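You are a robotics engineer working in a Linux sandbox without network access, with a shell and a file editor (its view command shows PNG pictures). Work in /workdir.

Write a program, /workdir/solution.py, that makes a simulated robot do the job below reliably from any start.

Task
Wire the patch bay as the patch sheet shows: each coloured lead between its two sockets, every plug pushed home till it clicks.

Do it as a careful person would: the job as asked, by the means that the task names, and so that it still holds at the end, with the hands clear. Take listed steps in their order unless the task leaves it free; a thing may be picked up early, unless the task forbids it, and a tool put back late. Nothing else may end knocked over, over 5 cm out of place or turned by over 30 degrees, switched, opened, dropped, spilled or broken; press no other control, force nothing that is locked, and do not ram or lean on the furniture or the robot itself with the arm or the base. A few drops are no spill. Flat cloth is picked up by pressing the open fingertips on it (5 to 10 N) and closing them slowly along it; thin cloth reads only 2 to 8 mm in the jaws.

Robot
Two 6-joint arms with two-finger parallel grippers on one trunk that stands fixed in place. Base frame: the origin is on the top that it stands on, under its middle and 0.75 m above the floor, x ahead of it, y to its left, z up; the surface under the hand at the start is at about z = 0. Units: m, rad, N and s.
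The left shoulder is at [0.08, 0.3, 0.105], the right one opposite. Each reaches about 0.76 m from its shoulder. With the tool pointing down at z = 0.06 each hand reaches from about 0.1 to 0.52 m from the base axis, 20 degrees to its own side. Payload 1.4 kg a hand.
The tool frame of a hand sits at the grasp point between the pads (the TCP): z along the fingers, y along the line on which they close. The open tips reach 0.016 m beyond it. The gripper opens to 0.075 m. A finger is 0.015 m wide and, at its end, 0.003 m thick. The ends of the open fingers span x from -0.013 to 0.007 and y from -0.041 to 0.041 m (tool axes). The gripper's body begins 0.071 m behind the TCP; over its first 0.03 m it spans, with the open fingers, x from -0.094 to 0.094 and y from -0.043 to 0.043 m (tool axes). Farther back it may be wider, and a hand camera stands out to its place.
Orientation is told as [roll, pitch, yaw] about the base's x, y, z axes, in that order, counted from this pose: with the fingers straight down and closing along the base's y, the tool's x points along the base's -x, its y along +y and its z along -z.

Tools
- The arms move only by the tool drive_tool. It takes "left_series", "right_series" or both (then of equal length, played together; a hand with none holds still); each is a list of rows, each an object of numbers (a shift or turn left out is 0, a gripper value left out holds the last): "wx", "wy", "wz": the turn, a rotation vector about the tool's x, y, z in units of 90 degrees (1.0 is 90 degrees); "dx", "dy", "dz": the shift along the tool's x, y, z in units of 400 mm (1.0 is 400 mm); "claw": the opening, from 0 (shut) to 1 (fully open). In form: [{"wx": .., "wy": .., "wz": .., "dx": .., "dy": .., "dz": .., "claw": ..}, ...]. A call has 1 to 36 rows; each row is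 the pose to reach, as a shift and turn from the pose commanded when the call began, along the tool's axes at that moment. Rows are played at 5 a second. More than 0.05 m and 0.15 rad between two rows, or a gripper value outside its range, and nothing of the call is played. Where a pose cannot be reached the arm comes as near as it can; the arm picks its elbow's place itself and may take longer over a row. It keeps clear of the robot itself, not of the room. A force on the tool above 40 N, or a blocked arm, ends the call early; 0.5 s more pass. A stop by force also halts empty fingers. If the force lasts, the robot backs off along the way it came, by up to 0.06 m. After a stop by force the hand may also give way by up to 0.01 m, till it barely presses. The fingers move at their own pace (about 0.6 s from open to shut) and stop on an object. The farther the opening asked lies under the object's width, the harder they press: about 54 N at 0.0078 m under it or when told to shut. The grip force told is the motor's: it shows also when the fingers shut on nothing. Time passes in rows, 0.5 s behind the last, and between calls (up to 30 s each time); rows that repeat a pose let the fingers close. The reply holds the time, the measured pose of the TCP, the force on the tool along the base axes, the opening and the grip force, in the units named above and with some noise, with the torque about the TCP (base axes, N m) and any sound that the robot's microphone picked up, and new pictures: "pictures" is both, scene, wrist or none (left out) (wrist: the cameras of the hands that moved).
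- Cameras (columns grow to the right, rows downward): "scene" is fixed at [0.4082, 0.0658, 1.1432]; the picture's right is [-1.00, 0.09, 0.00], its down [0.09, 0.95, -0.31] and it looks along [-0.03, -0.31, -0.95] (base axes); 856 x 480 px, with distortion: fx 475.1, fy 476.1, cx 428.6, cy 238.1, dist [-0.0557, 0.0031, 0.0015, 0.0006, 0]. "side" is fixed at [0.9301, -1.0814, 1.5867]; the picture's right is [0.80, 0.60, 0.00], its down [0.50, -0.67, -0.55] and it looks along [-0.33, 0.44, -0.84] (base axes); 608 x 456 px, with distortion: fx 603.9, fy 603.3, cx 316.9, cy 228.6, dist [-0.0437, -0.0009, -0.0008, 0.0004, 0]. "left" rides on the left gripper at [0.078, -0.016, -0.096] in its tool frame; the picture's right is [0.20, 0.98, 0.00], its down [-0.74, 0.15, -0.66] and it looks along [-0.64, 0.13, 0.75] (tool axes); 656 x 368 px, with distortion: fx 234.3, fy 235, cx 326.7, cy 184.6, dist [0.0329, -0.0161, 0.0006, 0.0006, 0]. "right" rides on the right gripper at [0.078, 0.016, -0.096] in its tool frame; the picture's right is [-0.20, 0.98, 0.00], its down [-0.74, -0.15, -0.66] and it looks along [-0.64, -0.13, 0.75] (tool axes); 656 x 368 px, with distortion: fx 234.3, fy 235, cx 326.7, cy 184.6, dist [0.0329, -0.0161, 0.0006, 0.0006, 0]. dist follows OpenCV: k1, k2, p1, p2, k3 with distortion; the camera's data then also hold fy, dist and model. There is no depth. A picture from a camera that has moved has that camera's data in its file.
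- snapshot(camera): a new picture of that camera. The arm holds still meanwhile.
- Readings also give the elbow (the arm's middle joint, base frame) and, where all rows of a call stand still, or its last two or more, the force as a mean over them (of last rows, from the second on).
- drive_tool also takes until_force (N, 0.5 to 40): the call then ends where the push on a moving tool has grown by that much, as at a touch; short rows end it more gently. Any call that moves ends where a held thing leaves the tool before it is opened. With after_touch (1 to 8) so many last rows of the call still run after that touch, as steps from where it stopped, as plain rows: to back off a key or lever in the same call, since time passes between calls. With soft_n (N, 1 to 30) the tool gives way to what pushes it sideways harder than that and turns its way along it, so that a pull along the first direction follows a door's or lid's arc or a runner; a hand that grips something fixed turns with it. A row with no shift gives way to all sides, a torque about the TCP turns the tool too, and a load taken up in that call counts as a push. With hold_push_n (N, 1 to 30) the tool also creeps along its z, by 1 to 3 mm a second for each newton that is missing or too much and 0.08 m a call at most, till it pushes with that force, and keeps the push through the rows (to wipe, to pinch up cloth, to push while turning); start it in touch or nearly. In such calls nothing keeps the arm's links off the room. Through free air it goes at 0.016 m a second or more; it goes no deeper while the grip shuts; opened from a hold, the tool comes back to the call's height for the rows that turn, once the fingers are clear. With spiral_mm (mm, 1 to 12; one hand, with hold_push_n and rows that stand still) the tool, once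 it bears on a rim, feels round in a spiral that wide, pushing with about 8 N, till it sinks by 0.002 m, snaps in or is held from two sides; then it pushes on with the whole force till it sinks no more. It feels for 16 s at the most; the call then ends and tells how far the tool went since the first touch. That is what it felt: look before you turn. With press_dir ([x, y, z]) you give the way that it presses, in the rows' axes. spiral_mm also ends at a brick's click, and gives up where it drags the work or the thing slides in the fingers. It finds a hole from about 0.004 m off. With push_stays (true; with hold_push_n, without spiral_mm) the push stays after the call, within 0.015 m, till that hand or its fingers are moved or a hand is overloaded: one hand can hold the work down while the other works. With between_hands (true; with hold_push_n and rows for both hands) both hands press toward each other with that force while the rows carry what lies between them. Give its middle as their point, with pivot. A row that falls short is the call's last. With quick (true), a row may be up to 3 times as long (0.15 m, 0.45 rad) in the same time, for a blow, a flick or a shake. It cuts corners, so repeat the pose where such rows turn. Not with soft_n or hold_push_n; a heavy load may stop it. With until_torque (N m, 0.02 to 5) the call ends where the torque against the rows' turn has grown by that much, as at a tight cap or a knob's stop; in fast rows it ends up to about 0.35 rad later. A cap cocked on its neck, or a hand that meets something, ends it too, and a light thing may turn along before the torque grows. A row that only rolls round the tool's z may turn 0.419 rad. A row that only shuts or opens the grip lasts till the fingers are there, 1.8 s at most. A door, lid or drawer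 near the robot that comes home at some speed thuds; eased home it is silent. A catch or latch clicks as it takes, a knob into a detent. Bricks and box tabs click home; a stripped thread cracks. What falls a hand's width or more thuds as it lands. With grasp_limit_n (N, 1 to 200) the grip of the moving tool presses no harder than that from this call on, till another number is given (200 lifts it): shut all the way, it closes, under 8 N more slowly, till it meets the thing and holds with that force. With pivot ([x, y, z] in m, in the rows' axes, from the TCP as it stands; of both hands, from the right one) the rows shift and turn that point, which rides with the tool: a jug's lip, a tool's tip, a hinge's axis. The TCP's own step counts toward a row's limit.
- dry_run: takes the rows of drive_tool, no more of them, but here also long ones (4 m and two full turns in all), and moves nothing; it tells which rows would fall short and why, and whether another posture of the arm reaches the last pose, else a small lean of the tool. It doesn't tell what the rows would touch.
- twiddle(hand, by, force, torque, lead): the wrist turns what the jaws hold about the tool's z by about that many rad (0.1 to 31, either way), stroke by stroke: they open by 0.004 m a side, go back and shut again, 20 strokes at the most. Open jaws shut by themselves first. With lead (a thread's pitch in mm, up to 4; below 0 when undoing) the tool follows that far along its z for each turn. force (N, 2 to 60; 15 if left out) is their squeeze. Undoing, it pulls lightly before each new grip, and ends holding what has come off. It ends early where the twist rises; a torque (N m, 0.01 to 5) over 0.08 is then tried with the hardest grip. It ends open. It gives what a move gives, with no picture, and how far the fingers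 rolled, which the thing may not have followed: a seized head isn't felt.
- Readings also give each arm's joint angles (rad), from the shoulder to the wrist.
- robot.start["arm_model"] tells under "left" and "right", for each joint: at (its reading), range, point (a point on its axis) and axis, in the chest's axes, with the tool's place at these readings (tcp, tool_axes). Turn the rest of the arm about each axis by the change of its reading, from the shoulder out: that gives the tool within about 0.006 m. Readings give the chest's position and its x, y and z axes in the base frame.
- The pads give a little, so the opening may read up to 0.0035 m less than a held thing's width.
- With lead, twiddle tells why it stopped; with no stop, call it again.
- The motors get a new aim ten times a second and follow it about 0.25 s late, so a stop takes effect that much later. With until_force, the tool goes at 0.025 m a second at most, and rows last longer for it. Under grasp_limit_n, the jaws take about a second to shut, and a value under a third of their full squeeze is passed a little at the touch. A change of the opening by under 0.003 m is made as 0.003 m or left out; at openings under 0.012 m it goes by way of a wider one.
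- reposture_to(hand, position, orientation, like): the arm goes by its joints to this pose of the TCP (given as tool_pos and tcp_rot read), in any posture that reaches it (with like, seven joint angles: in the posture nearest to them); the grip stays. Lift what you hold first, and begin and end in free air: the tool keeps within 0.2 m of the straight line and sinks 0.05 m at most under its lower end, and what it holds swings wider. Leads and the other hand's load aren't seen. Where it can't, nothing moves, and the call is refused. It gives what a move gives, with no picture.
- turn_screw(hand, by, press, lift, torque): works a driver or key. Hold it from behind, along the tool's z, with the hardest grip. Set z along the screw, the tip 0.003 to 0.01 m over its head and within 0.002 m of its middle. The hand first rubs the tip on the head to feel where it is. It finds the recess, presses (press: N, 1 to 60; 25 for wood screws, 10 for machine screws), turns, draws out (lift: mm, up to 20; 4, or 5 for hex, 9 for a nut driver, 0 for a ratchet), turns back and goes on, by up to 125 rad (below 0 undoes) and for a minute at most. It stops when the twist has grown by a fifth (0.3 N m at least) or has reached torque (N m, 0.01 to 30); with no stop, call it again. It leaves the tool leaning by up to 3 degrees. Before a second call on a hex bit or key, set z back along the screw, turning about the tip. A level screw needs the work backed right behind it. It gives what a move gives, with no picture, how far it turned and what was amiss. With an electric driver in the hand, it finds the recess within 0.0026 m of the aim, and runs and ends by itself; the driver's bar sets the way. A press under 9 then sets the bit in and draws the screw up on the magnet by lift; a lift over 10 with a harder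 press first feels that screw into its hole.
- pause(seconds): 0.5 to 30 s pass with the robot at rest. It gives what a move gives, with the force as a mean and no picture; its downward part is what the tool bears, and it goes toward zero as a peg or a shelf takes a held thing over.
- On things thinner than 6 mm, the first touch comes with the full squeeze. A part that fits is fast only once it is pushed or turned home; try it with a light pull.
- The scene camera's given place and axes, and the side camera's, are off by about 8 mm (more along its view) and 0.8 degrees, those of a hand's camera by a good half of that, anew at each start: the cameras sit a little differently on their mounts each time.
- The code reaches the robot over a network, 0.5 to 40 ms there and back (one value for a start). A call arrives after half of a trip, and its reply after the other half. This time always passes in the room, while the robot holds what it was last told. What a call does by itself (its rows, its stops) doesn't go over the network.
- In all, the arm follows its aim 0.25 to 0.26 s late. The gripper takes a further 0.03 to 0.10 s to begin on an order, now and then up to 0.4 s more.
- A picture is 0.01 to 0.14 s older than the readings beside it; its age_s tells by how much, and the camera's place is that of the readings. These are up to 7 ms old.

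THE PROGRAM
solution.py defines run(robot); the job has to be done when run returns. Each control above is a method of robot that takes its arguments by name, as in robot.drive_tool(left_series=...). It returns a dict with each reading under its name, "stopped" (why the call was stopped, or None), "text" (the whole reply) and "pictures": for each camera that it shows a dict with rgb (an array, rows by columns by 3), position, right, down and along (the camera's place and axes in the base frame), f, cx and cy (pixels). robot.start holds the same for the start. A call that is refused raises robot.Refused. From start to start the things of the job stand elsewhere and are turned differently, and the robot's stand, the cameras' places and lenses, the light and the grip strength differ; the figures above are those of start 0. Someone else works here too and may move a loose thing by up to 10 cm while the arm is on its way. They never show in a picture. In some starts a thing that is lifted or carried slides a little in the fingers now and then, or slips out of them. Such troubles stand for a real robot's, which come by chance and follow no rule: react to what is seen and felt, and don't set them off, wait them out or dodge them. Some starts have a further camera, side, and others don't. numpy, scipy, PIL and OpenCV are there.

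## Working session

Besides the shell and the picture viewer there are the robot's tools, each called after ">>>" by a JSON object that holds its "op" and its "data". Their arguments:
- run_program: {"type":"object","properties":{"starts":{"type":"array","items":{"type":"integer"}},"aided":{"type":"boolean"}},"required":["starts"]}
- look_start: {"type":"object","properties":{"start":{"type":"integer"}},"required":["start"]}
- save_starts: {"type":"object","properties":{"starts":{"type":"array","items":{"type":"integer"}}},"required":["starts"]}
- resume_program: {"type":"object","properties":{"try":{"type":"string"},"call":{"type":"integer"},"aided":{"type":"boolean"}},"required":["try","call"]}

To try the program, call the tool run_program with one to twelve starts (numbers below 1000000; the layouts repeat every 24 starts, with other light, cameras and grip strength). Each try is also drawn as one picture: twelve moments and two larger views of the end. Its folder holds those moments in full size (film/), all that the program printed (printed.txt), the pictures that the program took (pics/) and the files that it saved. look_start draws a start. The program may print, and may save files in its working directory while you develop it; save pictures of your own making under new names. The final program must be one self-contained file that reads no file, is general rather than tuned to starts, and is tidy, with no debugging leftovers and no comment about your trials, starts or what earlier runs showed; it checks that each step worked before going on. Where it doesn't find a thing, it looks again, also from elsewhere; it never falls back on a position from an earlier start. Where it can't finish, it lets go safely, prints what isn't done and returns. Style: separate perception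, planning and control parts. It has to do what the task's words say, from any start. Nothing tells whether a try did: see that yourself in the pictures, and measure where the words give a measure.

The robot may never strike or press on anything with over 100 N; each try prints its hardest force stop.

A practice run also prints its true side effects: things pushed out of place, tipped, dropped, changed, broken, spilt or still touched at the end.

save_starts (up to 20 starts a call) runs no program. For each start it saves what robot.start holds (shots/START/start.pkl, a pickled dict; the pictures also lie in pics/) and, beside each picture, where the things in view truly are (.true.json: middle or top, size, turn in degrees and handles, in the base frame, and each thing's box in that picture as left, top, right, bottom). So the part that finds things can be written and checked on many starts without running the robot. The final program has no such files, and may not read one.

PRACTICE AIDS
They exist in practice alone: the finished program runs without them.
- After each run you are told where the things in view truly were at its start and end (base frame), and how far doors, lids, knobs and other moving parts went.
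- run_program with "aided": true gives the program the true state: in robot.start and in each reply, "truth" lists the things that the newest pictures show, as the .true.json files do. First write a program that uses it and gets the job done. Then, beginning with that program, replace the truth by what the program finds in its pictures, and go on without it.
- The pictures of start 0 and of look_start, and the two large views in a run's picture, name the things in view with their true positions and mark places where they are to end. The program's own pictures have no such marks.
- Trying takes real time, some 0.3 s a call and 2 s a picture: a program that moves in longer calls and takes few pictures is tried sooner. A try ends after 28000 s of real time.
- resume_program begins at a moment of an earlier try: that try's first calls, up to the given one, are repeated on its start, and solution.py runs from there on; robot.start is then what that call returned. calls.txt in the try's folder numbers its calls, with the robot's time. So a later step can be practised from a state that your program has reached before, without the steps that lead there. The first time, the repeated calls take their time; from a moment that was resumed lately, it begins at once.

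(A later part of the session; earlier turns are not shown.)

```bash
cd /workdir && ls && wc -l src/* && cat build.py && cat dev.py && cat e24.py
```

```text
bay0.py
build.py
cal.pkl
cal1.py
cal2.py
cal3.pkl
cal3.py
cal4.py
cal5.py
cal6.py
cases.pkl
core.py
dev.py
dry2.pkl
ds.py
e1.py
e10.py
e11.py
e12.py
e13.py
e14.py
e15.py
e16.py
e16lib.py
e17.py
e18.py
e19.py
e2.py
e20.py
e21.py
e22.py
e23.py
e24.py
e25.py
e3.py
e4.py
e5.py
e6.py
e7.py
e8.py
e9.py
ev.py
geo0.py
kin0.py
lib0.py
lv.py
m1.py
m2.py
m3.py
m4.py
m5.py
m6.py
m7.py
mont.py
out35.pkl
pics
pv.py
runs
sh.sh
sh2.py
shots
solution.py
src
src_034
src_036
start0
sub.py
t1.py
t10.py
t11.py
t12.py
t13.py
t14.py
t15.py
t16.py
t17.py
t18.py
t19.py
t2.py
t20.py
t21.py
t22.py
t23.py
t24.py
t25.py
t26.py
t27.py
t28.py
t29.py
t3.py
t30.py
t31.py
t32.py
t33.py
t34.py
t35.py
t36.py
t37.py
t38.py
t4.py
t5.py
t6.py
t7.py
t8.py
t9.py
tl.py
tr.py
v
vr.py
vw.py
vz.py
zp.py
  168 src/10_geometry.py
  104 src/20_bay.py
  291 src/30_plugs.py
   35 src/32_clutter.py
   72 src/35_sheet.py
  140 src/50_arm.py
   83 src/55_room.py
  181 src/60_table.py
   84 src/65_wiring.py
  122 src/70_hand.py
  156 src/75_scout.py
  167 src/80_picker.py
  225 src/85_fitter.py
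  103 src/90_job.py
 1931 total
import glob,sys
src=''.join(open(f).read() for f in sorted(glob.glob('/workdir/src/[0-9]*.py')))
open('/workdir/core.py','w').write(src.rstrip()+'\n')
if len(sys.argv)>1:
    open('/workdir/solution.py','w').write((src+''.join(open('/workdir/'+f).read()+'\n' for f in sys.argv[1:] if f!='final')).rstrip()+'\n')
import ast,builtins
t=ast.parse(open('/workdir/solution.py').read());defs=set(dir(builtins))
for n in ast.walk(t):
    if isinstance(n,ast.Name) and not isinstance(n.ctx,ast.Load): defs.add(n.id)
    elif isinstance(n,(ast.FunctionDef,ast.ClassDef)): defs.add(n.name)
    elif isinstance(n,ast.arg): defs.add(n.arg)
    elif isinstance(n,ast.alias): defs.add((n.asname or n.name).split('.')[0])
    elif isinstance(n,ast.ExceptHandler) and n.name: defs.add(n.name)
print('undefined:',sorted({n.id for n in ast.walk(t) if isinstance(n,ast.Name) and n.id not in defs}))
# ---- development harness (not part of the final program)
import pickle, time, os, copy, glob, traceback, io
from collections import namedtuple
np.set_printoptions(precision=4,suppress=True,linewidth=170)
KEYS=('clock','left_','right_','chest ')
def extra(r): return ' | '.join(l for l in r['text'].split('\n') if not l.startswith(KEYS+('stops so far',)) and 'joints allow' not in l)
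STACK=[];CALL=[0];TRUTH=[[]];JOB=[None];NOTES=[]
def say(*a):
    with open('trace.txt','a') as f: print(*a,file=f)
def note(*a):
    s=' '.join(str(x) for x in a);NOTES.append(s);say('##',s)
def mm(v,d=0): return '['+' '.join(f'{x*1000:.{d}f}' for x in v)+']'
def taxis(t):
    y=np.radians(t['yaw']);k=np.radians(t['tilt'])
    return np.array([-np.sin(y)*np.sin(k),np.cos(y)*np.sin(k),-np.cos(k)])
def tplugs(col): return [Plug(t['centre'],taxis(t)) for t in TRUTH[0] if t['name']==col+' jack plug']
def ypr(R):
    a=Rotation.from_matrix(R@FINGERS_DOWN).as_euler('ZYX',degrees=True);return f'{a[0]:.0f}/{-a[1]:.0f}/{a[2]:.0f}'
def record(r,**k):
    d={a:b for a,b in r.items() if a!='pictures'};d['pictures']={n:{a:(b if a!='rgb' else cv2.imencode('.png',b)[1]) for a,b in p.items()} for n,p in r.get('pictures',{}).items()}
    d.update(k,call=CALL[0],tag='.'.join(STACK))
    with open('log.pkl','ab') as f: pickle.dump(d,f)
    if r.get('truth') and r.get('pictures'): TRUTH[0]=r['truth']
class Wrap:
    def __init__(s,robot): s.r=robot;s.start=robot.start;s.Refused=robot.Refused
    def drive_tool(s,**k):
        r=s.r.drive_tool(**k);CALL[0]+=1;return r
    def dry_run(s,**k):
        r=s.r.dry_run(**k);CALL[0]+=1;return r
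    def snapshot(s,**k):
        r=s.r.snapshot(**k);CALL[0]+=1;record(r);say(CALL[0],'snapshot',k);return r
_play=Hand.play
def play(self,readings,claw,**o):
    ok=_play(self,readings,claw,**o);r=self.reply;a=self.arm
    record(r,side=self.side,command=(self.command.p,self.command.R),cal=(a.offsets,a.mount,a.shift),filled=dict(JOB[0].fitter.filled) if hasattr(JOB[0],'fitter') else {})
    P=self.pose;x=extra(r)
    say(f"{CALL[0]} {'.'.join(STACK[-2:])} t={r['clock']:.0f} p={mm(P.to_world(PAD))} {ypr(P.R)} e={mm(self.reading.p-self.command.p)} w={self.width*1000:.1f} {x[:220]}")
    if r['stopped'] or 'short by' in x or r.get('heard') not in (None,'','snap'): note(CALL[0],'.'.join(STACK[-1:]),re.sub(r'right hand out of reach.*?can: |stops so far[^|]*\| |\(right hand\)| \(1 is at the shoulder\)','',x)[:70])
    return ok
Hand.play=play
def short(x):
    if isinstance(x,Plug): return f'P({mm(x.middle,1)} {x.axis.round(2)} {x.score:.2f})'.replace('  ',' ')
    if isinstance(x,Clutter): return ''
    if isinstance(x,Grasp): return f'G({mm(x.spot)} {x.place} {x.aside} {x.heading:.0f}/{x.tilt:.0f})'
    if isinstance(x,(tuple,list)): return '('+', '.join(short(y) for y in x)+')'
    if isinstance(x,float): return f'{x:.4f}'
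    if isinstance(x,Pose): return f'{mm(x.p,1)}'
    return str(x)[:60]
def traced(cls,name):
    f=getattr(cls,name)
    def g(*a,**k):
        STACK.append(name)
        try:
            r=f(*a,**k)
            if r is not None or name in('pinch','take_upright','find_standing'): say('   <',name,short(r))
            return r
        finally: STACK.pop()
    setattr(cls,name,g)
for cls in (Scout,Picker,Fitter,Job):
    for name,f in list(vars(cls).items()):
        if callable(f) and not name.startswith('_') and name not in ('look','upright','check_held','in_jaws','settle','empty','behind','close_look','heading_at','scene','spot_lead','look_for_plugs'): traced(cls,name)
_g=TablePlanner.grasp
def _grasp(*a,**k):
    r=_g(*a,**k);say('    grasp',short(r));return r
TablePlanner.grasp=_grasp
def versus(p,col):
    T=tplugs(col)
    if not T: return ''
    t=min(T,key=lambda t:norm(t.middle-p.middle));d=max((t.axis,t.axis*[-1,-1,1]),key=lambda d:d@p.axis)
    return f'err {mm(p.middle-t.middle,1)} tip {mm(p.tip-t.middle-TIP*d,1)} {np.degrees(np.arccos(min(1,d@p.axis))):.0f}deg'
def truths(col): return ' T:'+' '.join(f'{mm(t.middle)}/{t.lean:.0f}' for t in tplugs(col)) if tplugs(col) else ''
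def spy(name):
    f=globals()[name]
    def g(v,col,*a,**k):
        r=f(v,col,*a,**k);P=r if isinstance(r,list) else [r]
        if name=='held_plug':
            w=r.moved(v[-1].tool);say(f'     held th={upright_tilt(r):.0f} {mm(r.middle,1)} {r.score:.2f} tip {mm(w.tip,1)} lean {w.lean:.1f}',versus(w,col),'n',len(getattr(v[-1],'sockets',[])),'fix',mm(v[-1].tool.p-v[-1].reckoned.p,1),truths(col))
        else: say('    ',name,col,*[f'{mm(p.middle)}/{p.lean:.0f} {p.score:.2f} {versus(p,col)};' for p in P[:2]],truths(col))
        return r
    globals()[name]=g
_hs=hanging_side
def hanging_side(v,col,held):
    r=_hs(v,col,held);T=sorted(tplugs(col),key=lambda t:t.middle[2]);say('     hanging',r,truths(col),mm(v.tool.to_own(T[0].middle)) if T else '');return r
for n in ('held_plug','lying_plugs','standing_plugs','seated_plug'): spy(n)
def _get(s): return {k:v for k,v in vars(s).items() if k not in('logs','grey','open','channels')}
def _set(s,d):
    vars(s).update(d);s.open=np.ones(s.rgb.shape[:2],np.float32);s.logs=np.log(s.rgb.astype(np.float32)+6);s.grey=np.log(s.rgb.mean(axis=2,dtype=np.float32)+12);s.channels={}
View.__getstate__=_get;View.__setstate__=_set
class Pk(pickle.Pickler):
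    def persistent_id(s,o):
        if isinstance(o,Wrap): return 'robot'
        if isinstance(o,dict) and 'pictures' in o: return 'reply'
        if isinstance(o,type) and o.__module__==Job.__module__: return 'c'+o.__name__
def checkpoint(job,i):
    r=job.hand.reply;b=io.BytesIO();Pk(b).dump((job,i));open(f'ck_{CALL[0]:04d}_{r["clock"]:.1f}_{r["right_tool_pos"][0]:.4f}_{r["right_tool_pos"][1]:.4f}.pkl','wb').write(b.getvalue());say('CHECKPOINT',i,'call',CALL[0])
def restore(robot,pattern='*/ck_*'):
    r=robot.start;F=glob.glob(f'/workdir/runs/{pattern}.pkl')
    def d(f):
        c,x,y=map(float,os.path.basename(f)[:-4].split('_')[2:]);return abs(c-r['clock'])/100+abs(x-r['right_tool_pos'][0])+abs(y-r['right_tool_pos'][1])
    f=min(F,key=d);print('resume',f[14:],round(d(f),4));CALL[0]=int(os.path.basename(f).split('_')[1])
    class U(pickle.Unpickler):
        def persistent_load(s,k): return robot if k=='robot' else r if k=='reply' else globals()[k[1:]]
    return U(open(f,'rb')).load()
def run(robot):
    robot=Wrap(robot);t=time.process_time()
    try: main(robot)
    except Trouble as e: note('TROUBLE',CALL[0],e)
    except Exception: note(traceback.format_exc()[-600:])
    print(' ; '.join(NOTES)[-900:]);print('cpu',round(time.process_time()-t))
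WATCH=[False];EVERY=[]
def watch(job,y=-0.11):
    if WATCH[0]: return
    h=Hand(job.robot,'left');r=job.robot.dry_run if 0 else None
    h.reply=job.hand.reply;h.command=h.reading
    h.move(Pose([0.45,0.2,0.22],attitude(-50,35)),Pose([0.47,y,0.15],attitude(-85,50)),claw=0);WATCH[0]=True
_play2=Hand.play
def play2(self,readings,claw,**o):
    if not(WATCH[0] and self.side=='right'): return _play2(self,readings,claw,**o)
    n=4 if STACK and STACK[-1] in EVERY else 99;ok=True
    while readings and ok:
        part,readings=readings[:n],readings[n:]
        ok=_play2(self,part,claw,**(dict(o,pictures='none') if readings else o))
        if STACK[-1:] not in (['align'],['bear_down'],['push_in']): self.robot.snapshot(camera='left')
    return ok
Hand.play=play2
def main(robot):
    if robot.start['clock']>0: job,i=restore(robot);JOB[0]=job
    else:
        job=JOB[0]=Job(robot);record(robot.start);job.survey();i=0
        say('bay',mm(job.room.bay.p,1),'sheet corner',mm(job.room.stand.to_world([0,0.17,0])),job.wiring)
    for i in range(i,LAST):
        job.hand.move();checkpoint(job,i);step=next_step(job.wiring,job.fitter.filled,job.fitter.home)
        if not step: break
        if step[0]=="shift" and step[1]=="blue" and WATCHING: watch(job,-0.13);EVERY.append("finish")
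        getattr(job,step[0])(step[1],*step[2]);note(step[0][0],step[1][:2],f"{job.hand.reply['clock']:.0f}s")
    else: job.hand.move();checkpoint(job,LAST)
    note('home',sorted(job.fitter.home))
LAST=5;WATCHING=False
```

```bash
cd /workdir && cat src/10_geometry.py src/20_bay.py src/30_plugs.py
```

```text
"""Wire the patch bay as the patch sheet shows.

Parts: geometry, perception (bay, sheet, plugs), arm model, planning, control, the job.
Units are metres and radians unless a name says otherwise.
"""
import re
from collections import Counter, namedtuple
from itertools import product

import cv2
import numpy as np
from scipy.optimize import least_squares
from scipy.spatial.transform import Rotation

# =============================================================================
# Geometry
# =============================================================================

UP = np.array([0.0, 0.0, 1.0])
FINGERS_DOWN = np.diag([-1.0, 1.0, -1.0])


def norm(v):
    return np.linalg.norm(v, axis=-1)


def unit(v):
    v = np.asarray(v, float)
    return v / np.maximum(norm(v), 1e-9)[..., None]


def ramp(x, low, high):
    """0 at low, 1 at high, linear in between."""
    return np.clip((x - low) / (high - low), 0.0, 1.0)


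def turn(rotvec):
    rotvec = np.asarray(rotvec, float)
    return Rotation.from_rotvec(rotvec.reshape(-1, 3)).as_matrix().reshape(rotvec.shape + (3,))


def rotvec_of(R):
    return Rotation.from_matrix(R.reshape(-1, 3, 3)).as_rotvec().reshape(R.shape[:-1])


def attitude(heading_deg, tilt_deg=0.0, roll_deg=0.0):
    """Tool axes; a positive tilt lowers the camera and swings the fingers away from it."""
    heading, tilt, roll = (np.radians(angle)[..., None] for angle in (heading_deg, tilt_deg, roll_deg))
    return turn(heading * UP) @ turn(tilt * [0, -1, 0]) @ turn(roll * [1, 0, 0]) @ FINGERS_DOWN


class Pose:
    """A place and three axes (the columns of R), or a stack of them."""

    def __init__(self, p, R=None):
        self.p = np.asarray(p, float)
        self.R = np.eye(3) if R is None else np.asarray(R, float)

    @staticmethod
    def stack(poses):
        return Pose([pose.p for pose in poses], [pose.R for pose in poses])

    @staticmethod
    def placing(own_point, at, R):
        """The pose with axes R that brings its own point to the place at."""
        p = at - R @ own_point
        return Pose(p, np.broadcast_to(R, p.shape + (3,)))

    def __getitem__(self, index):
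        return Pose(self.p[index], self.R[index])

    def __matmul__(self, other):
        return Pose(self.p + (self.R @ other.p[..., None])[..., 0], self.R @ other.R)

    def inverse(self):
        back = np.swapaxes(self.R, -1, -2)
        return Pose(-(back @ self.p[..., None])[..., 0], back)

    def to_world(self, points):
        origin = self.p[..., None, :] if self.p.ndim > 1 else self.p
        return np.asarray(points, float) @ np.swapaxes(self.R, -1, -2) + origin

    def to_own(self, points):
        return (np.asarray(points, float) - self.p) @ self.R

    def shifted(self, step):
        return Pose(self.p + step, self.R)

    def nudged(self, step):
        """Shifted by step[:3] and turned by step[3:], both along the outer axes."""
        return Pose(self.p + step[:3], turn(step[3:]) @ self.R)

    def gap_to(self, other):
        """Distance and angle to another pose."""
        return norm(other.p - self.p), norm(rotvec_of(np.swapaxes(self.R, -1, -2) @ other.R))


class View:
    """A picture with its lens and the pose of its camera."""

    def __init__(self, picture):
        self.rgb = np.asarray(picture["rgb"])
        u, _, vt = np.linalg.svd(np.column_stack([picture[k] for k in ("right", "down", "along")]))
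        self.pose = Pose(picture["position"], u @ vt)
        self.focal = np.array([picture["f"], picture.get("fy", picture["f"])], float)
        self.middle = np.array([picture["cx"], picture["cy"]], float)
        self.dist = np.asarray(picture.get("dist", np.zeros(5)), float)
        self.open = np.ones(self.rgb.shape[:2], np.float32)
        self.logs = np.log(self.rgb.astype(np.float32) + 6)
        self.grey = np.log(self.rgb.mean(axis=2, dtype=np.float32) + 12)
        self.channels = {}

    def project(self, points, pose=None):
        """Pixels of the points; far outside the picture for points that the lens can't see."""
        own = (pose or self.pose).to_own(points)
        depth = np.maximum(own[..., 2], 1e-4)
        x, y = own[..., 0] / depth, own[..., 1] / depth
        r2 = np.minimum(x * x + y * y, 3.5)
        k1, k2, p1, p2, k3 = self.dist
        gain = 1 + r2 * (k1 + r2 * (k2 + r2 * k3))
        bent = np.stack([x * gain + 2 * p1 * np.clip(x * y, -2, 2) + p2 * (r2 + 2 * np.minimum(x * x, r2)),
                         y * gain + 2 * p2 * np.clip(x * y, -2, 2) + p1 * (r2 + 2 * np.minimum(y * y, r2))], -1)
        return np.clip(bent * self.focal + self.middle, -2e4, 2e4)

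    def rays(self, pixels):
        lens = np.array([[self.focal[0], 0, self.middle[0]], [0, self.focal[1], self.middle[1]], [0, 0, 1]])
        flat = cv2.undistortPoints(np.asarray(pixels, float).reshape(-1, 1, 2), lens, self.dist).reshape(-1, 2)
        return unit(np.column_stack([flat, np.ones(len(flat))]) @ self.pose.R.T)

    def sample(self, image, points):
        """Values of an image of this view where the points are seen."""
        return sample_image(image, self.project(points))

    def blank_out(self, corners):
        """Mark what a convex thing with these corners hides."""
        shares = np.linspace(0, 1, 12)[:, None, None, None]
        edges = (shares * corners[:, None] + (1 - shares) * corners).reshape(-1, 3)
        own = self.pose.to_own(edges)
        edges = edges[norm(own[:, :2]) < 1.85 * own[:, 2]]
        if len(edges) > 2:
            cv2.fillConvexPoly(self.open, cv2.convexHull(self.project(edges).astype(np.int32)), 0.0)


def sample_image(image, pixels):
    """Interpolated values at the pixels; 0 outside the image."""
    flat = pixels.reshape(-1, 2).astype(np.float32)
    padded = np.vstack([flat, np.zeros((-len(flat) % 512, 2), np.float32)]).reshape(-1, 512, 2)
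    values = cv2.remap(image, padded, None, cv2.INTER_LINEAR, borderMode=cv2.BORDER_CONSTANT)
    return values.reshape((-1,) + image.shape[2:])[:len(flat)].reshape(pixels.shape[:-1] + image.shape[2:])


def plane_grid(half_x, half_y, cell):
    """Points of a grid in the plane z = 0: rows along x, columns along y."""
    nx, ny = round(half_x / cell), round(half_y / cell)
    x, y = np.meshgrid(np.arange(-nx, nx + 1) * cell, np.arange(-ny, ny + 1) * cell, indexing="ij")
    return np.stack([x, y, np.zeros_like(x)], -1)


def peak_of(scores):
    """Height of the highest peak, and its offset in cells from the middle of the scores."""
    i, j = np.unravel_index(np.argmax(scores), scores.shape)
    place = np.array([i, j], float)
    if 0 < i < scores.shape[0] - 1 and 0 < j < scores.shape[1] - 1:
        for axis, (before, at, after) in enumerate((scores[i - 1:i + 2, j], scores[i, j - 1:j + 2])):
            place[axis] += 0.5 * (before - after) / min(before + after - 2 * at, -1e-9)
    return float(scores[i, j]), place - (np.array(scores.shape) - 1) / 2


# =============================================================================
# Perception: the bay
# =============================================================================

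BAY_HEIGHT = 0.045
BAY_HALF = np.array([0.050, 0.1335])
BAY_FOOT = 0.014
SOCKETS = np.array([[(row - 0.5) * 0.038, (column - 2.5) * 0.043, 0.0]
                    for row in range(2) for column in range(6)])


def plate_look(points):
    """Rough brightness of the bay's top at points in its own frame, without the lettering."""
    x, y = points[..., 0], points[..., 1]
    look = np.where(x < -0.0325, 1.25, np.where((x > 0.033) & (x < 0.048), 0.3, 1.0))
    radius = norm(points[..., None, :] - SOCKETS).min(axis=-1)
    look = look * np.interp(radius * 1000, [3.2, 3.6, 4.4, 4.8, 8.7, 9.3], [0, 0.9, 0.9, 0, 0, 1])
    return np.where((abs(x) < BAY_HALF[0]) & (abs(y) < BAY_HALF[1]), look, 0.0).astype(np.float32)


def local_contrast(image, valid, fine, coarse):
    """Band-pass with its amplitude evened out, so that shade and glare count little."""
    def blur(values, sigma):
        return cv2.GaussianBlur(values * valid, (0, 0), sigma) / (cv2.GaussianBlur(valid, (0, 0), sigma) + 1e-3)
    band = blur(image, fine) - blur(image, coarse)
    return band / np.sqrt(blur(band * band, coarse) + 0.005) * valid


def find_plate(view, guess, reach, turns_deg):
    """The bay's pose as this view has it, searched for round a guess, and how well it matches."""
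    cell = 0.0015
    half = BAY_HALF + 0.012
    look = plate_look(plane_grid(*half, cell))
    look = local_contrast(look, np.ones_like(look), 1.0, 5.0)
    grid = plane_grid(*(half + reach), cell)
    best = (-1.0, guess)
    for angle in np.radians(turns_deg):
        pose = Pose(guess.p, turn([0, 0, angle]) @ guess.R)
        pixels = view.project(pose.to_world(grid))
        seen = local_contrast(sample_image(view.grey, pixels), np.floor(sample_image(view.open, pixels) + 1e-3), 1.0, 5.0)
        score, cells = peak_of(cv2.matchTemplate(seen, look, cv2.TM_CCORR) / np.sum(look * look))
        if score > best[0]:
            best = (score, Pose(pose.to_world(np.append(cells * cell, 0)), pose.R))
    return best[1], best[0]


def spot_sockets(view, bay, reach, which=range(len(SOCKETS))):
    """Numbers and pixels of the empty sockets that show within reach of where they are expected."""
    cell, half = 0.0004, 0.0116
    look = cv2.GaussianBlur(plate_look(plane_grid(half, half, cell) + SOCKETS[2]), (0, 0), 1.3)
    grid = plane_grid(half + reach, half + reach, cell)
    numbers, pixels = [], []
    for number in which:
        patch = view.sample(view.grey, bay.to_world(grid + SOCKETS[number]))
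        score, cells = peak_of(cv2.matchTemplate(patch, look, cv2.TM_CCOEFF_NORMED))
        place = SOCKETS[number] + np.append(cells * cell, 0)
        disc = bay.to_world(plane_grid(0.009, 0.009, 0.003) + place)
        if score > 0.6 and np.abs(cells).max() * cell < reach - cell and view.sample(view.open, disc).min() > 0.9:
            numbers.append(number)
            pixels.append(view.project(bay.to_world(place)))
    return np.array(numbers, int), np.array(pixels).reshape(-1, 2)


def fit_camera(view, points, pixels, slack, turn_slack):
    """The camera pose near the view's own that brings the points to the pixels, and their errors."""
    scale = np.repeat([slack, turn_slack], 3)

    def errors(step):
        return view.project(points, view.pose.nudged(step * scale)) - pixels
    step = least_squares(lambda s: np.append(errors(s) / 0.3, s), np.zeros(6), loss="soft_l1").x
    return view.pose.nudged(step * scale), norm(errors(step))


def survey_sockets(view, bay):
    """Numbers and pixels of the sockets in a view whose pose may be off by centimetres."""
    seen, score = find_plate(view, bay, 0.04, [-3, 0, 3])
    told = view.pose
    view.pose = bay @ seen.inverse() @ told
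    for reach in (0.008, 0.004, 0.002):
        numbers, pixels = spot_sockets(view, bay, reach)
        if len(numbers) < 4:
            break
        view.pose, errors = fit_camera(view, bay.to_world(SOCKETS[numbers]), pixels, 0.01, 0.05)
        numbers, pixels = numbers[errors < 0.6], pixels[errors < 0.6]
    view.pose = told
    return (numbers, pixels) if score > 0.2 and len(numbers) >= 5 else None


def fix_view(view, bay, empty):
    """Correct the pose of a hand camera, and of its tool, by the empty sockets. Gives those that were seen."""
    reckoned, seen = view.pose, ([], [])
    for reach in (0.007, 0.003):
        numbers, pixels = spot_sockets(view, bay, reach, empty)
        view.pose = reckoned
        while len(numbers):
            pose, errors = fit_camera(view, bay.to_world(SOCKETS[numbers]), pixels, 0.002, 0.005)
            if errors.max() < 0.9 and (len(numbers) > 1 or norm(pose.p - reckoned.p) < 0.0025):
                view.pose, seen = pose, (numbers, pixels)
                break
            numbers, pixels = np.delete(numbers, errors.argmax()), np.delete(pixels, errors.argmax(), axis=0)
    view.tool = view.pose @ reckoned.inverse() @ view.tool
    return seen


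# =============================================================================
# Perception: plugs
# =============================================================================

# Places along a plug, counted from its middle toward its tip, and its radii.
BOOT_END, BOOT, SHOULDER, BARREL, COLLAR, SHAFT, TIP = -0.0385, -0.0345, -0.0277, -0.0125, 0.0026, 0.0086, 0.0385
RINGS = (0.0231, 0.0291)
BARREL_RADIUS, SHAFT_RADIUS = 0.0072, 0.0032
PLUG_SPACING = 0.048

# Hue as an angle in the plane (log red/green, log green/blue), its spread, and the least chroma.
HUES = {"yellow": (80, 20, 0.5), "orange": (47, 17, 0.7), "purple": (-56, 25, 0.3), "blue": (-132, 25, 0.3), "white": None}


class Plug:
    """A plug's middle and the direction of its tip, or a stack of them."""

    def __init__(self, middle, axis, score=0.0):
        self.middle, self.axis, self.score = np.asarray(middle, float), unit(axis), score
        self.doubt = 0.0

    @staticmethod
    def through(point, place, axis):
        """The plug whose given place along it lies at the point."""
        return Plug(point - place * unit(axis), axis)

    def at(self, place):
        return self.middle + place * self.axis

    @property
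    def tip(self):
        return self.at(TIP)

    @property
    def lean(self):
        return np.degrees(np.arccos(np.clip(-self.axis[..., 2], -1, 1)))

    def gaps(self, points, start=BOOT_END):
        """How far points are from the plug's axis between the given place and its tip."""
        along = np.clip((points - self.middle) @ self.axis, start, TIP)
        return norm(points - self.at(along[..., None]))

    def moved(self, pose):
        return Plug(pose.to_world(self.middle), self.axis @ pose.R.T, self.score)


def colour_match(logs, colour):
    """From 0 to 1, how well logarithms of (red, green, blue) fit the colour's name."""
    u, v = logs[..., 0] - logs[..., 1], logs[..., 1] - logs[..., 2]
    chroma = np.hypot(u, v)
    if not HUES.get(colour):
        lit = ramp(logs[..., 1], 3.0, 4.2) if colour == "white" else 1.0
        return lit * ramp(np.hypot(u - 0.04, v - 0.04), 0.45, 0.22)
    hue, spread, least = HUES[colour]
    off = (np.degrees(np.arctan2(v, u)) - hue + 180) % 360 - 180
    return ramp(chroma, 0.5 * least, 1.3 * least) * ramp(abs(off), 1.2 * spread, 0.6 * spread)


def channels_of(view, colour):
    """Brightness, two chroma channels and the match with the colour, as one image."""
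    if colour not in view.channels:
        logs = cv2.GaussianBlur(view.logs, (0, 0), 0.8)
        image = np.dstack([cv2.GaussianBlur(view.grey, (0, 0), 0.5), logs[..., 0] - logs[..., 1],
                           logs[..., 1] - logs[..., 2], colour_match(logs, colour)])
        view.channels[colour] = image.astype(np.float32)
    return view.channels[colour]


def probe_table():
    """Groups of points on a plug as a camera sees it.

    A point is (along, aside, toward the camera) in metres, then (along, aside) in steps of about a pixel.
    """
    def front(place, radius, angle, step=0):
        return place, radius * np.sin(angle), radius * np.cos(angle), step, 0

    def flanks(places, radius):
        return [[(place, side * radius, 0, 0, side * step) for place in places for side in (-1, 1)] for step in (-1, 1)]

    def across(place, radius, angles):
        return [[front(place, radius, angle, step) for angle in angles] for step in (-1, 1)]

    barrel = np.linspace(SHOULDER + 0.004, COLLAR - 0.003, 4)
    return {
        "skin": [[front(place, BARREL_RADIUS, angle) for place in barrel] for angle in (-0.6, 0, 0.6)],
        "barrel flanks": flanks(barrel, BARREL_RADIUS),
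        "collar flanks": flanks([(COLLAR + SHAFT) / 2], BARREL_RADIUS),
        "shaft flanks": flanks([0.014, 0.020, 0.0263], SHAFT_RADIUS),
        "boot flanks": flanks([-0.033], 0.004),
        "shoulder": across(SHOULDER, BARREL_RADIUS, (-0.4, 0, 0.4)),
        "collar": across(COLLAR, BARREL_RADIUS, (-0.6, 0, 0.6)),
        "collar end": across(SHAFT, BARREL_RADIUS, (-0.9, 0.9)),
        "boot": [[front(-0.034, 0.004, angle) for angle in (-0.3, 0.3)]],
        "cable": [[front(place, 0.0025, 0) for place in (-0.043, -0.049)]],
        "rings": [[front(place + shift, SHAFT_RADIUS, angle) for place in RINGS for angle in (-0.4, 0.4)]
                  for shift in (-0.0024, 0, 0.0024)],
        "beside": [[(place, side * 0.011, 0, 0, side) for place in barrel[1:3] for side in (-1, 1)]],
    }


PROBES = {name: np.array(points, float) for name, points in probe_table().items()}


def plug_evidence(view, colour, plugs, blur=0.0, shaft=1.0):
    """From about 0 to 1 for each of the plugs: how well the view shows it. A blur forgives that much error."""
    eye = view.pose.p - plugs.middle
    aside = unit(np.cross(plugs.axis, eye))
    axes = np.stack([plugs.axis, aside, np.cross(aside, plugs.axis)], 1)
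    pixel = norm(eye) / view.focal[0]
    step = np.maximum(pixel, blur)
    table = np.concatenate([points.reshape(-1, 5) for points in PROBES.values()])
    own = table[:, :3] + step[:, None, None] * np.pad(table[:, 3:], ((0, 0), (0, 1)))
    values = view.sample(channels_of(view, colour), plugs.middle[:, None] + own @ axes)
    ends = np.cumsum([points[..., 0].size for points in PROBES.values()])[:-1]
    seen = {name: part.reshape((len(step),) + points.shape[:2] + (4,))
            for (name, points), part in zip(PROBES.items(), np.split(values, ends, axis=1))}

    def soft(x, scale=0.35):
        return x / (abs(x) + scale)

    def edge(name):
        jump = seen[name][:, 0] - seen[name][:, 1]
        return soft(norm(jump[..., :3] * [1, 0.7, 0.7])).mean(axis=1)

    def mean(name, channel):
        return seen[name][..., channel].mean(axis=(1, 2))

    skin, rings = seen["skin"], seen["rings"][..., 0]
    tint = mean("skin", 3)
    rough = soft(norm(np.diff(skin[..., :3], axis=2)), 0.6).mean(axis=(1, 2))
    shoulder = soft(np.diff(seen["shoulder"][..., 0], axis=1)).mean(axis=(1, 2))
    boot = soft(skin[:, 1, :, 0].mean(axis=1) - mean("boot", 0))
    ring = soft(np.minimum(rings[:, 0], rings[:, 2]) - rings[:, 1], 0.2).mean(axis=1)
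    score = (2.5 * edge("barrel flanks") + 0.7 * edge("collar flanks") + 0.4 * edge("boot flanks") + shoulder + 0.7 * boot
             + edge("collar") + 0.6 * edge("collar end") - 2.0 * rough + 2.0 * tint + 0.5 * mean("cable", 3)
             + shaft * (1.2 * edge("shaft flanks") + 1.5 * ring * ramp(step, 0.0016, 0.0008)))
    if HUES.get(colour):
        score -= 0.7 * mean("beside", 3) + 0.7 * seen["collar"][:, 1, :, 3].mean(axis=1)
    inside = (skin[..., 0] > 0).all(axis=(1, 2))
    return inside * score * (0.4 + 0.6 * ramp(tint, 0.0, 0.4)) / (6.0 + 1.2 * shaft)


def best_plug(judge, build, seeds, spread, rounds=7, starts=4, count=150):
    """Climb from the best seeds to the parameters whose plug the judge likes most.

    build makes plugs of parameters; judge(plugs, blur) scores them; spread is how far apart the seeds are.
    """
    random = np.random.default_rng(0)
    scores = np.concatenate([judge(build(seeds[i:i + 2000]), 0.002) for i in range(0, len(seeds), 2000)])
    chosen = []
    for index in np.argsort(-scores)[:200]:
        if len(chosen) < starts and all(np.abs((seeds[index] - other) / spread).max() > 2 for other in chosen):
            chosen.append(seeds[index])
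    found = []
    for centre in chosen:
        shape = np.diag(np.square(spread))
        for blur in np.geomspace(0.0015, 0.0002, rounds):
            tries = np.vstack([centre, random.multivariate_normal(centre, shape, count)])
            elite = tries[np.argsort(-judge(build(tries), blur))[:count // 8]]
            shape = 0.25 * shape + 0.9 * np.cov(elite.T)
            centre = elite[:count // 20].mean(axis=0)
        plugs = build(centre[None])
        found.append(Plug(plugs.middle[0], plugs.axis[0], float(judge(plugs, 0.0)[0])))
    return sorted(found, key=lambda plug: -plug.score)


def judge_in(views, colour, shaft=1.0):
    return lambda plugs, blur: np.mean([plug_evidence(view, colour, plugs, blur, shaft) for view in views], axis=0) - plugs.doubt


def grid_of(*axes):
    return np.stack(np.meshgrid(*axes, indexing="ij"), -1).reshape(-1, len(axes))


def cable_evidence(view, colour, lines):
    """From 0 to 1: how well the view shows a cable along the best of the lines, which are rows of points."""
    across = unit(np.cross(np.gradient(lines, axis=-2), lines - view.pose.p))
    middle, left, right = (view.sample(channels_of(view, colour), lines + shift * across) for shift in (0.0, -0.0055, 0.0055))
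    if HUES[colour]:
        hue, _, least = HUES[colour]
        weights, tint = np.array([0, np.cos(np.radians(hue)), np.sin(np.radians(hue)), 0]) / least, 1.0
    else:
        weights, tint = np.array([1.4, 0, 0, 0]), middle[..., 3]
    ridge = tint * ramp(middle @ weights - np.maximum(left @ weights, right @ weights), 0.05, 0.5)
    return np.where(view.sample(view.open, lines) > 0.5, ridge, 0.4).mean(axis=-1).max()


def trailing_cables(plug):
    """Lines along which the cable may leave a lying plug."""
    aside, skew, bend = grid_of([-0.002, 0.0, 0.002], np.arange(-0.24, 0.25, 0.06), np.arange(-12, 12.1, 1.5)).T[..., None]
    run = np.arange(0.005, 0.06, 0.005)
    off = aside + skew * run + bend * run ** 2
    return plug.at(BOOT_END - run[:, None]) + off[..., None] * np.cross(plug.axis, UP) - 0.003 * UP


def hanging_side(view, colour, held):
    """To which side of the upright plug in the jaws its cable hangs down: 1 left, -1 right, 0 if that isn't plain."""
    drop = np.arange(0.0, 0.055, 0.005)[:, None]
    top = held.moved(view.tool).at(COLLAR)
    aside, slant = grid_of(np.arange(0.018, 0.1, 0.0015), np.arange(-0.4, 0.41, 0.05)).T[..., None, None]
    left, right = (cable_evidence(view, colour, top - drop * UP + side * (aside + slant * drop) * view.tool.R[:, 1]) for side in (1, -1))
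    return int(np.sign(left - right)) if abs(left - right) > 0.3 else 0


def lying_plugs(view, colour, centre, reach, cable_weight=0.3):
    """Plugs that lie flat on the table within reach (x, y) of the centre; the best first."""
    places = grid_of(*[np.arange(at - half, at + half, 0.004) for at, half in zip(centre, reach)], [BARREL_RADIUS])
    ring = np.column_stack([np.cos(np.arange(8) * np.pi / 4), np.sin(np.arange(8) * np.pi / 4), np.zeros(8)])
    blob = view.sample(channels_of(view, colour), places[:, None] + 0.003 * ring[::2]).mean(axis=1)
    likely = blob[:, 3] * view.sample(view.open, places)
    if not HUES[colour]:
        around = np.sort(view.sample(view.grey, places[:, None] + 0.016 * ring), axis=1)[:, 4]
        likely *= ramp(blob[:, 0], 3.5, 5.6) * ramp(blob[:, 0] - around, 0.1, 0.8)
    chosen = np.argsort(-likely)[:600]
    chosen = chosen[likely[chosen] > 0.15]
    if not len(chosen):
        return []
    seeds = np.array([[x, y, angle] for x, y, _ in places[chosen] for angle in np.radians(np.arange(0, 360, 15))])

    def build(x):
        axis = np.column_stack([np.cos(x[:, 2]), np.sin(x[:, 2]), np.zeros(len(x))])
        return Plug.through(np.column_stack([x[:, :2], np.full(len(x), BARREL_RADIUS)]), BARREL, axis)
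    judge, spread = judge_in([view], colour), np.array([0.003, 0.003, 0.15])
    plugs = best_plug(judge, build, seeds, spread, starts=6)
    flips = [np.append(plug.at(BARREL)[:2], np.arctan2(-plug.axis[1], -plug.axis[0])) for plug in distinct(plugs)[:3]]
    plugs += [best_plug(judge, build, flip[None], spread)[0] for flip in flips]
    for plug in plugs:
        plug.score += cable_weight * (cable_evidence(view, colour, trailing_cables(plug)) - 0.9)
    return distinct([plug for plug in plugs if view.sample(view.open, plug.at(BARREL)) > 0.5])


def distinct(plugs, apart=0.012):
    """The best of the plugs in each place, the best of all first."""
    kept = []
    for plug in sorted(plugs, key=lambda plug: -plug.score):
        if all(norm(plug.at(BARREL) - other.at(BARREL)) > apart for other in kept):
            kept.append(plug)
    return kept


def held_plug(views, colour, guess, spread):
    """The plug in the jaws, in the tool's frame, from views in which it sat the same way."""
    def build(x):
        pitch = np.arctan2(guess.axis[0], guess.axis[2]) + x[:, 3]
        axis = np.column_stack([np.sin(pitch), x[:, 4], np.cos(pitch)])
        facing = np.column_stack([np.cos(pitch), np.zeros(len(x)), -np.sin(pitch)])
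        plugs = Plug(guess.middle * [1, 0, 1] + x[:, :1] * axis + x[:, 1:2] * facing + x[:, 2:3] * [0, 1, 0], axis)
        plugs.doubt = 0.008 * np.sum(np.square(x / doubt), axis=1)
        return plugs

    def judge(plugs, blur):
        return np.mean([plug_evidence(view, colour, plugs.moved(view.tool), blur) for view in views], axis=0) - plugs.doubt
    colour = colour if HUES[colour] else "grey"
    doubt = np.array([3 * spread, spread, 0.002, 15 * spread, 0.03])
    seeds = np.random.default_rng(0).normal(size=(1200, 5)) * doubt
    return best_plug(judge, build, seeds, np.array([0.002, 0.002, 0.001, 0.04, 0.02]), rounds=10, starts=2)[0]


def standing_plugs(view, colour, near, reach, holes, most_lean=27):
    """Plugs whose tips rest on the bay, or loosely in one of the holes, within reach of a point; the best first."""
    def build(x):
        lean = np.maximum(norm(x[:, 3:]), 1e-6)[:, None]
        plugs = Plug.through(near * [1, 1, 0] + x[:, :3] + BAY_HEIGHT * UP, TIP, np.column_stack([x[:, 3:] * np.sin(lean) / lean, -np.cos(lean)]))
        in_hole = norm(plugs.tip[:, None, :2] - holes[:, :2]).min(axis=1, initial=1.0) < 0.005
        rise = x[:, 2] - SHAFT_RADIUS * (1 - np.cos(lean[:, 0]))
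        plugs.doubt = 0.02 * np.square((rise - np.where(in_hole, np.clip(rise, -0.01, 0.0), 0.0)) / 0.002)
        return plugs
    most = np.radians(most_lean)
    count = int(np.clip(1.2e8 * (reach * most) ** 2, 2000, 300000))
    seeds = np.random.default_rng(0).uniform([-reach, -reach, -0.002, -most, -most], [reach, reach, 0.002, most, most], (count, 5))
    seeds = seeds[norm(seeds[:, 3:]) < most + 0.15]
    image, plugs = channels_of(view, colour), build(seeds)
    skin, boot = (view.sample(image, np.stack([plugs.at(place) for place in places])).mean(axis=0) for places in ((-0.021, -0.004), (BOOT,)))
    seeds = seeds[np.argsort(-skin[:, 3] - 0.5 * ramp(skin[:, 0] - boot[:, 0], -0.3, 1.0))[:20000]]
    sunk = [np.append((hole - near)[:2], [-0.009, *lean]) for hole in holes if norm((hole - near)[:2]) < 1.4 * reach
            for lean in grid_of([-0.1, 0.0, 0.1], [-0.1, 0.0, 0.1])]
    seeds = np.vstack([seeds, *sunk])
    return distinct(best_plug(judge_in([view], colour), build, seeds, np.array([0.004, 0.004, 0.002, 0.08, 0.08]), rounds=10))


def seated_plug(views, colour, hole):
    """The plug that sits in a socket, loosely or all the way home."""
    def build(x):
        plugs = Plug.through(hole + x[:, :3] * [1, 1, 0], SHAFT + abs(x[:, 2:3]), np.column_stack([x[:, 3:], -np.ones(len(x))]))
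        wobble = np.interp(abs(x[:, 2]), [0.012, 0.018], [0.03, 0.12])
        plugs.doubt = 0.02 * (np.square(norm(x[:, :2]) / 0.002) + np.square(norm(x[:, 3:]) / wobble) + np.maximum(abs(x[:, 2]) / 0.022, 1) ** 8 - 1)
        return plugs
    seeds = np.random.default_rng(0).uniform([-0.002, -0.002, 0, -0.12, -0.12], [0.002, 0.002, 0.022, 0.12, 0.12], (900, 5))
    return best_plug(judge_in(views, colour, 0.0), build, seeds, np.array([0.001, 0.001, 0.003, 0.04, 0.04]), starts=2)[0]
```

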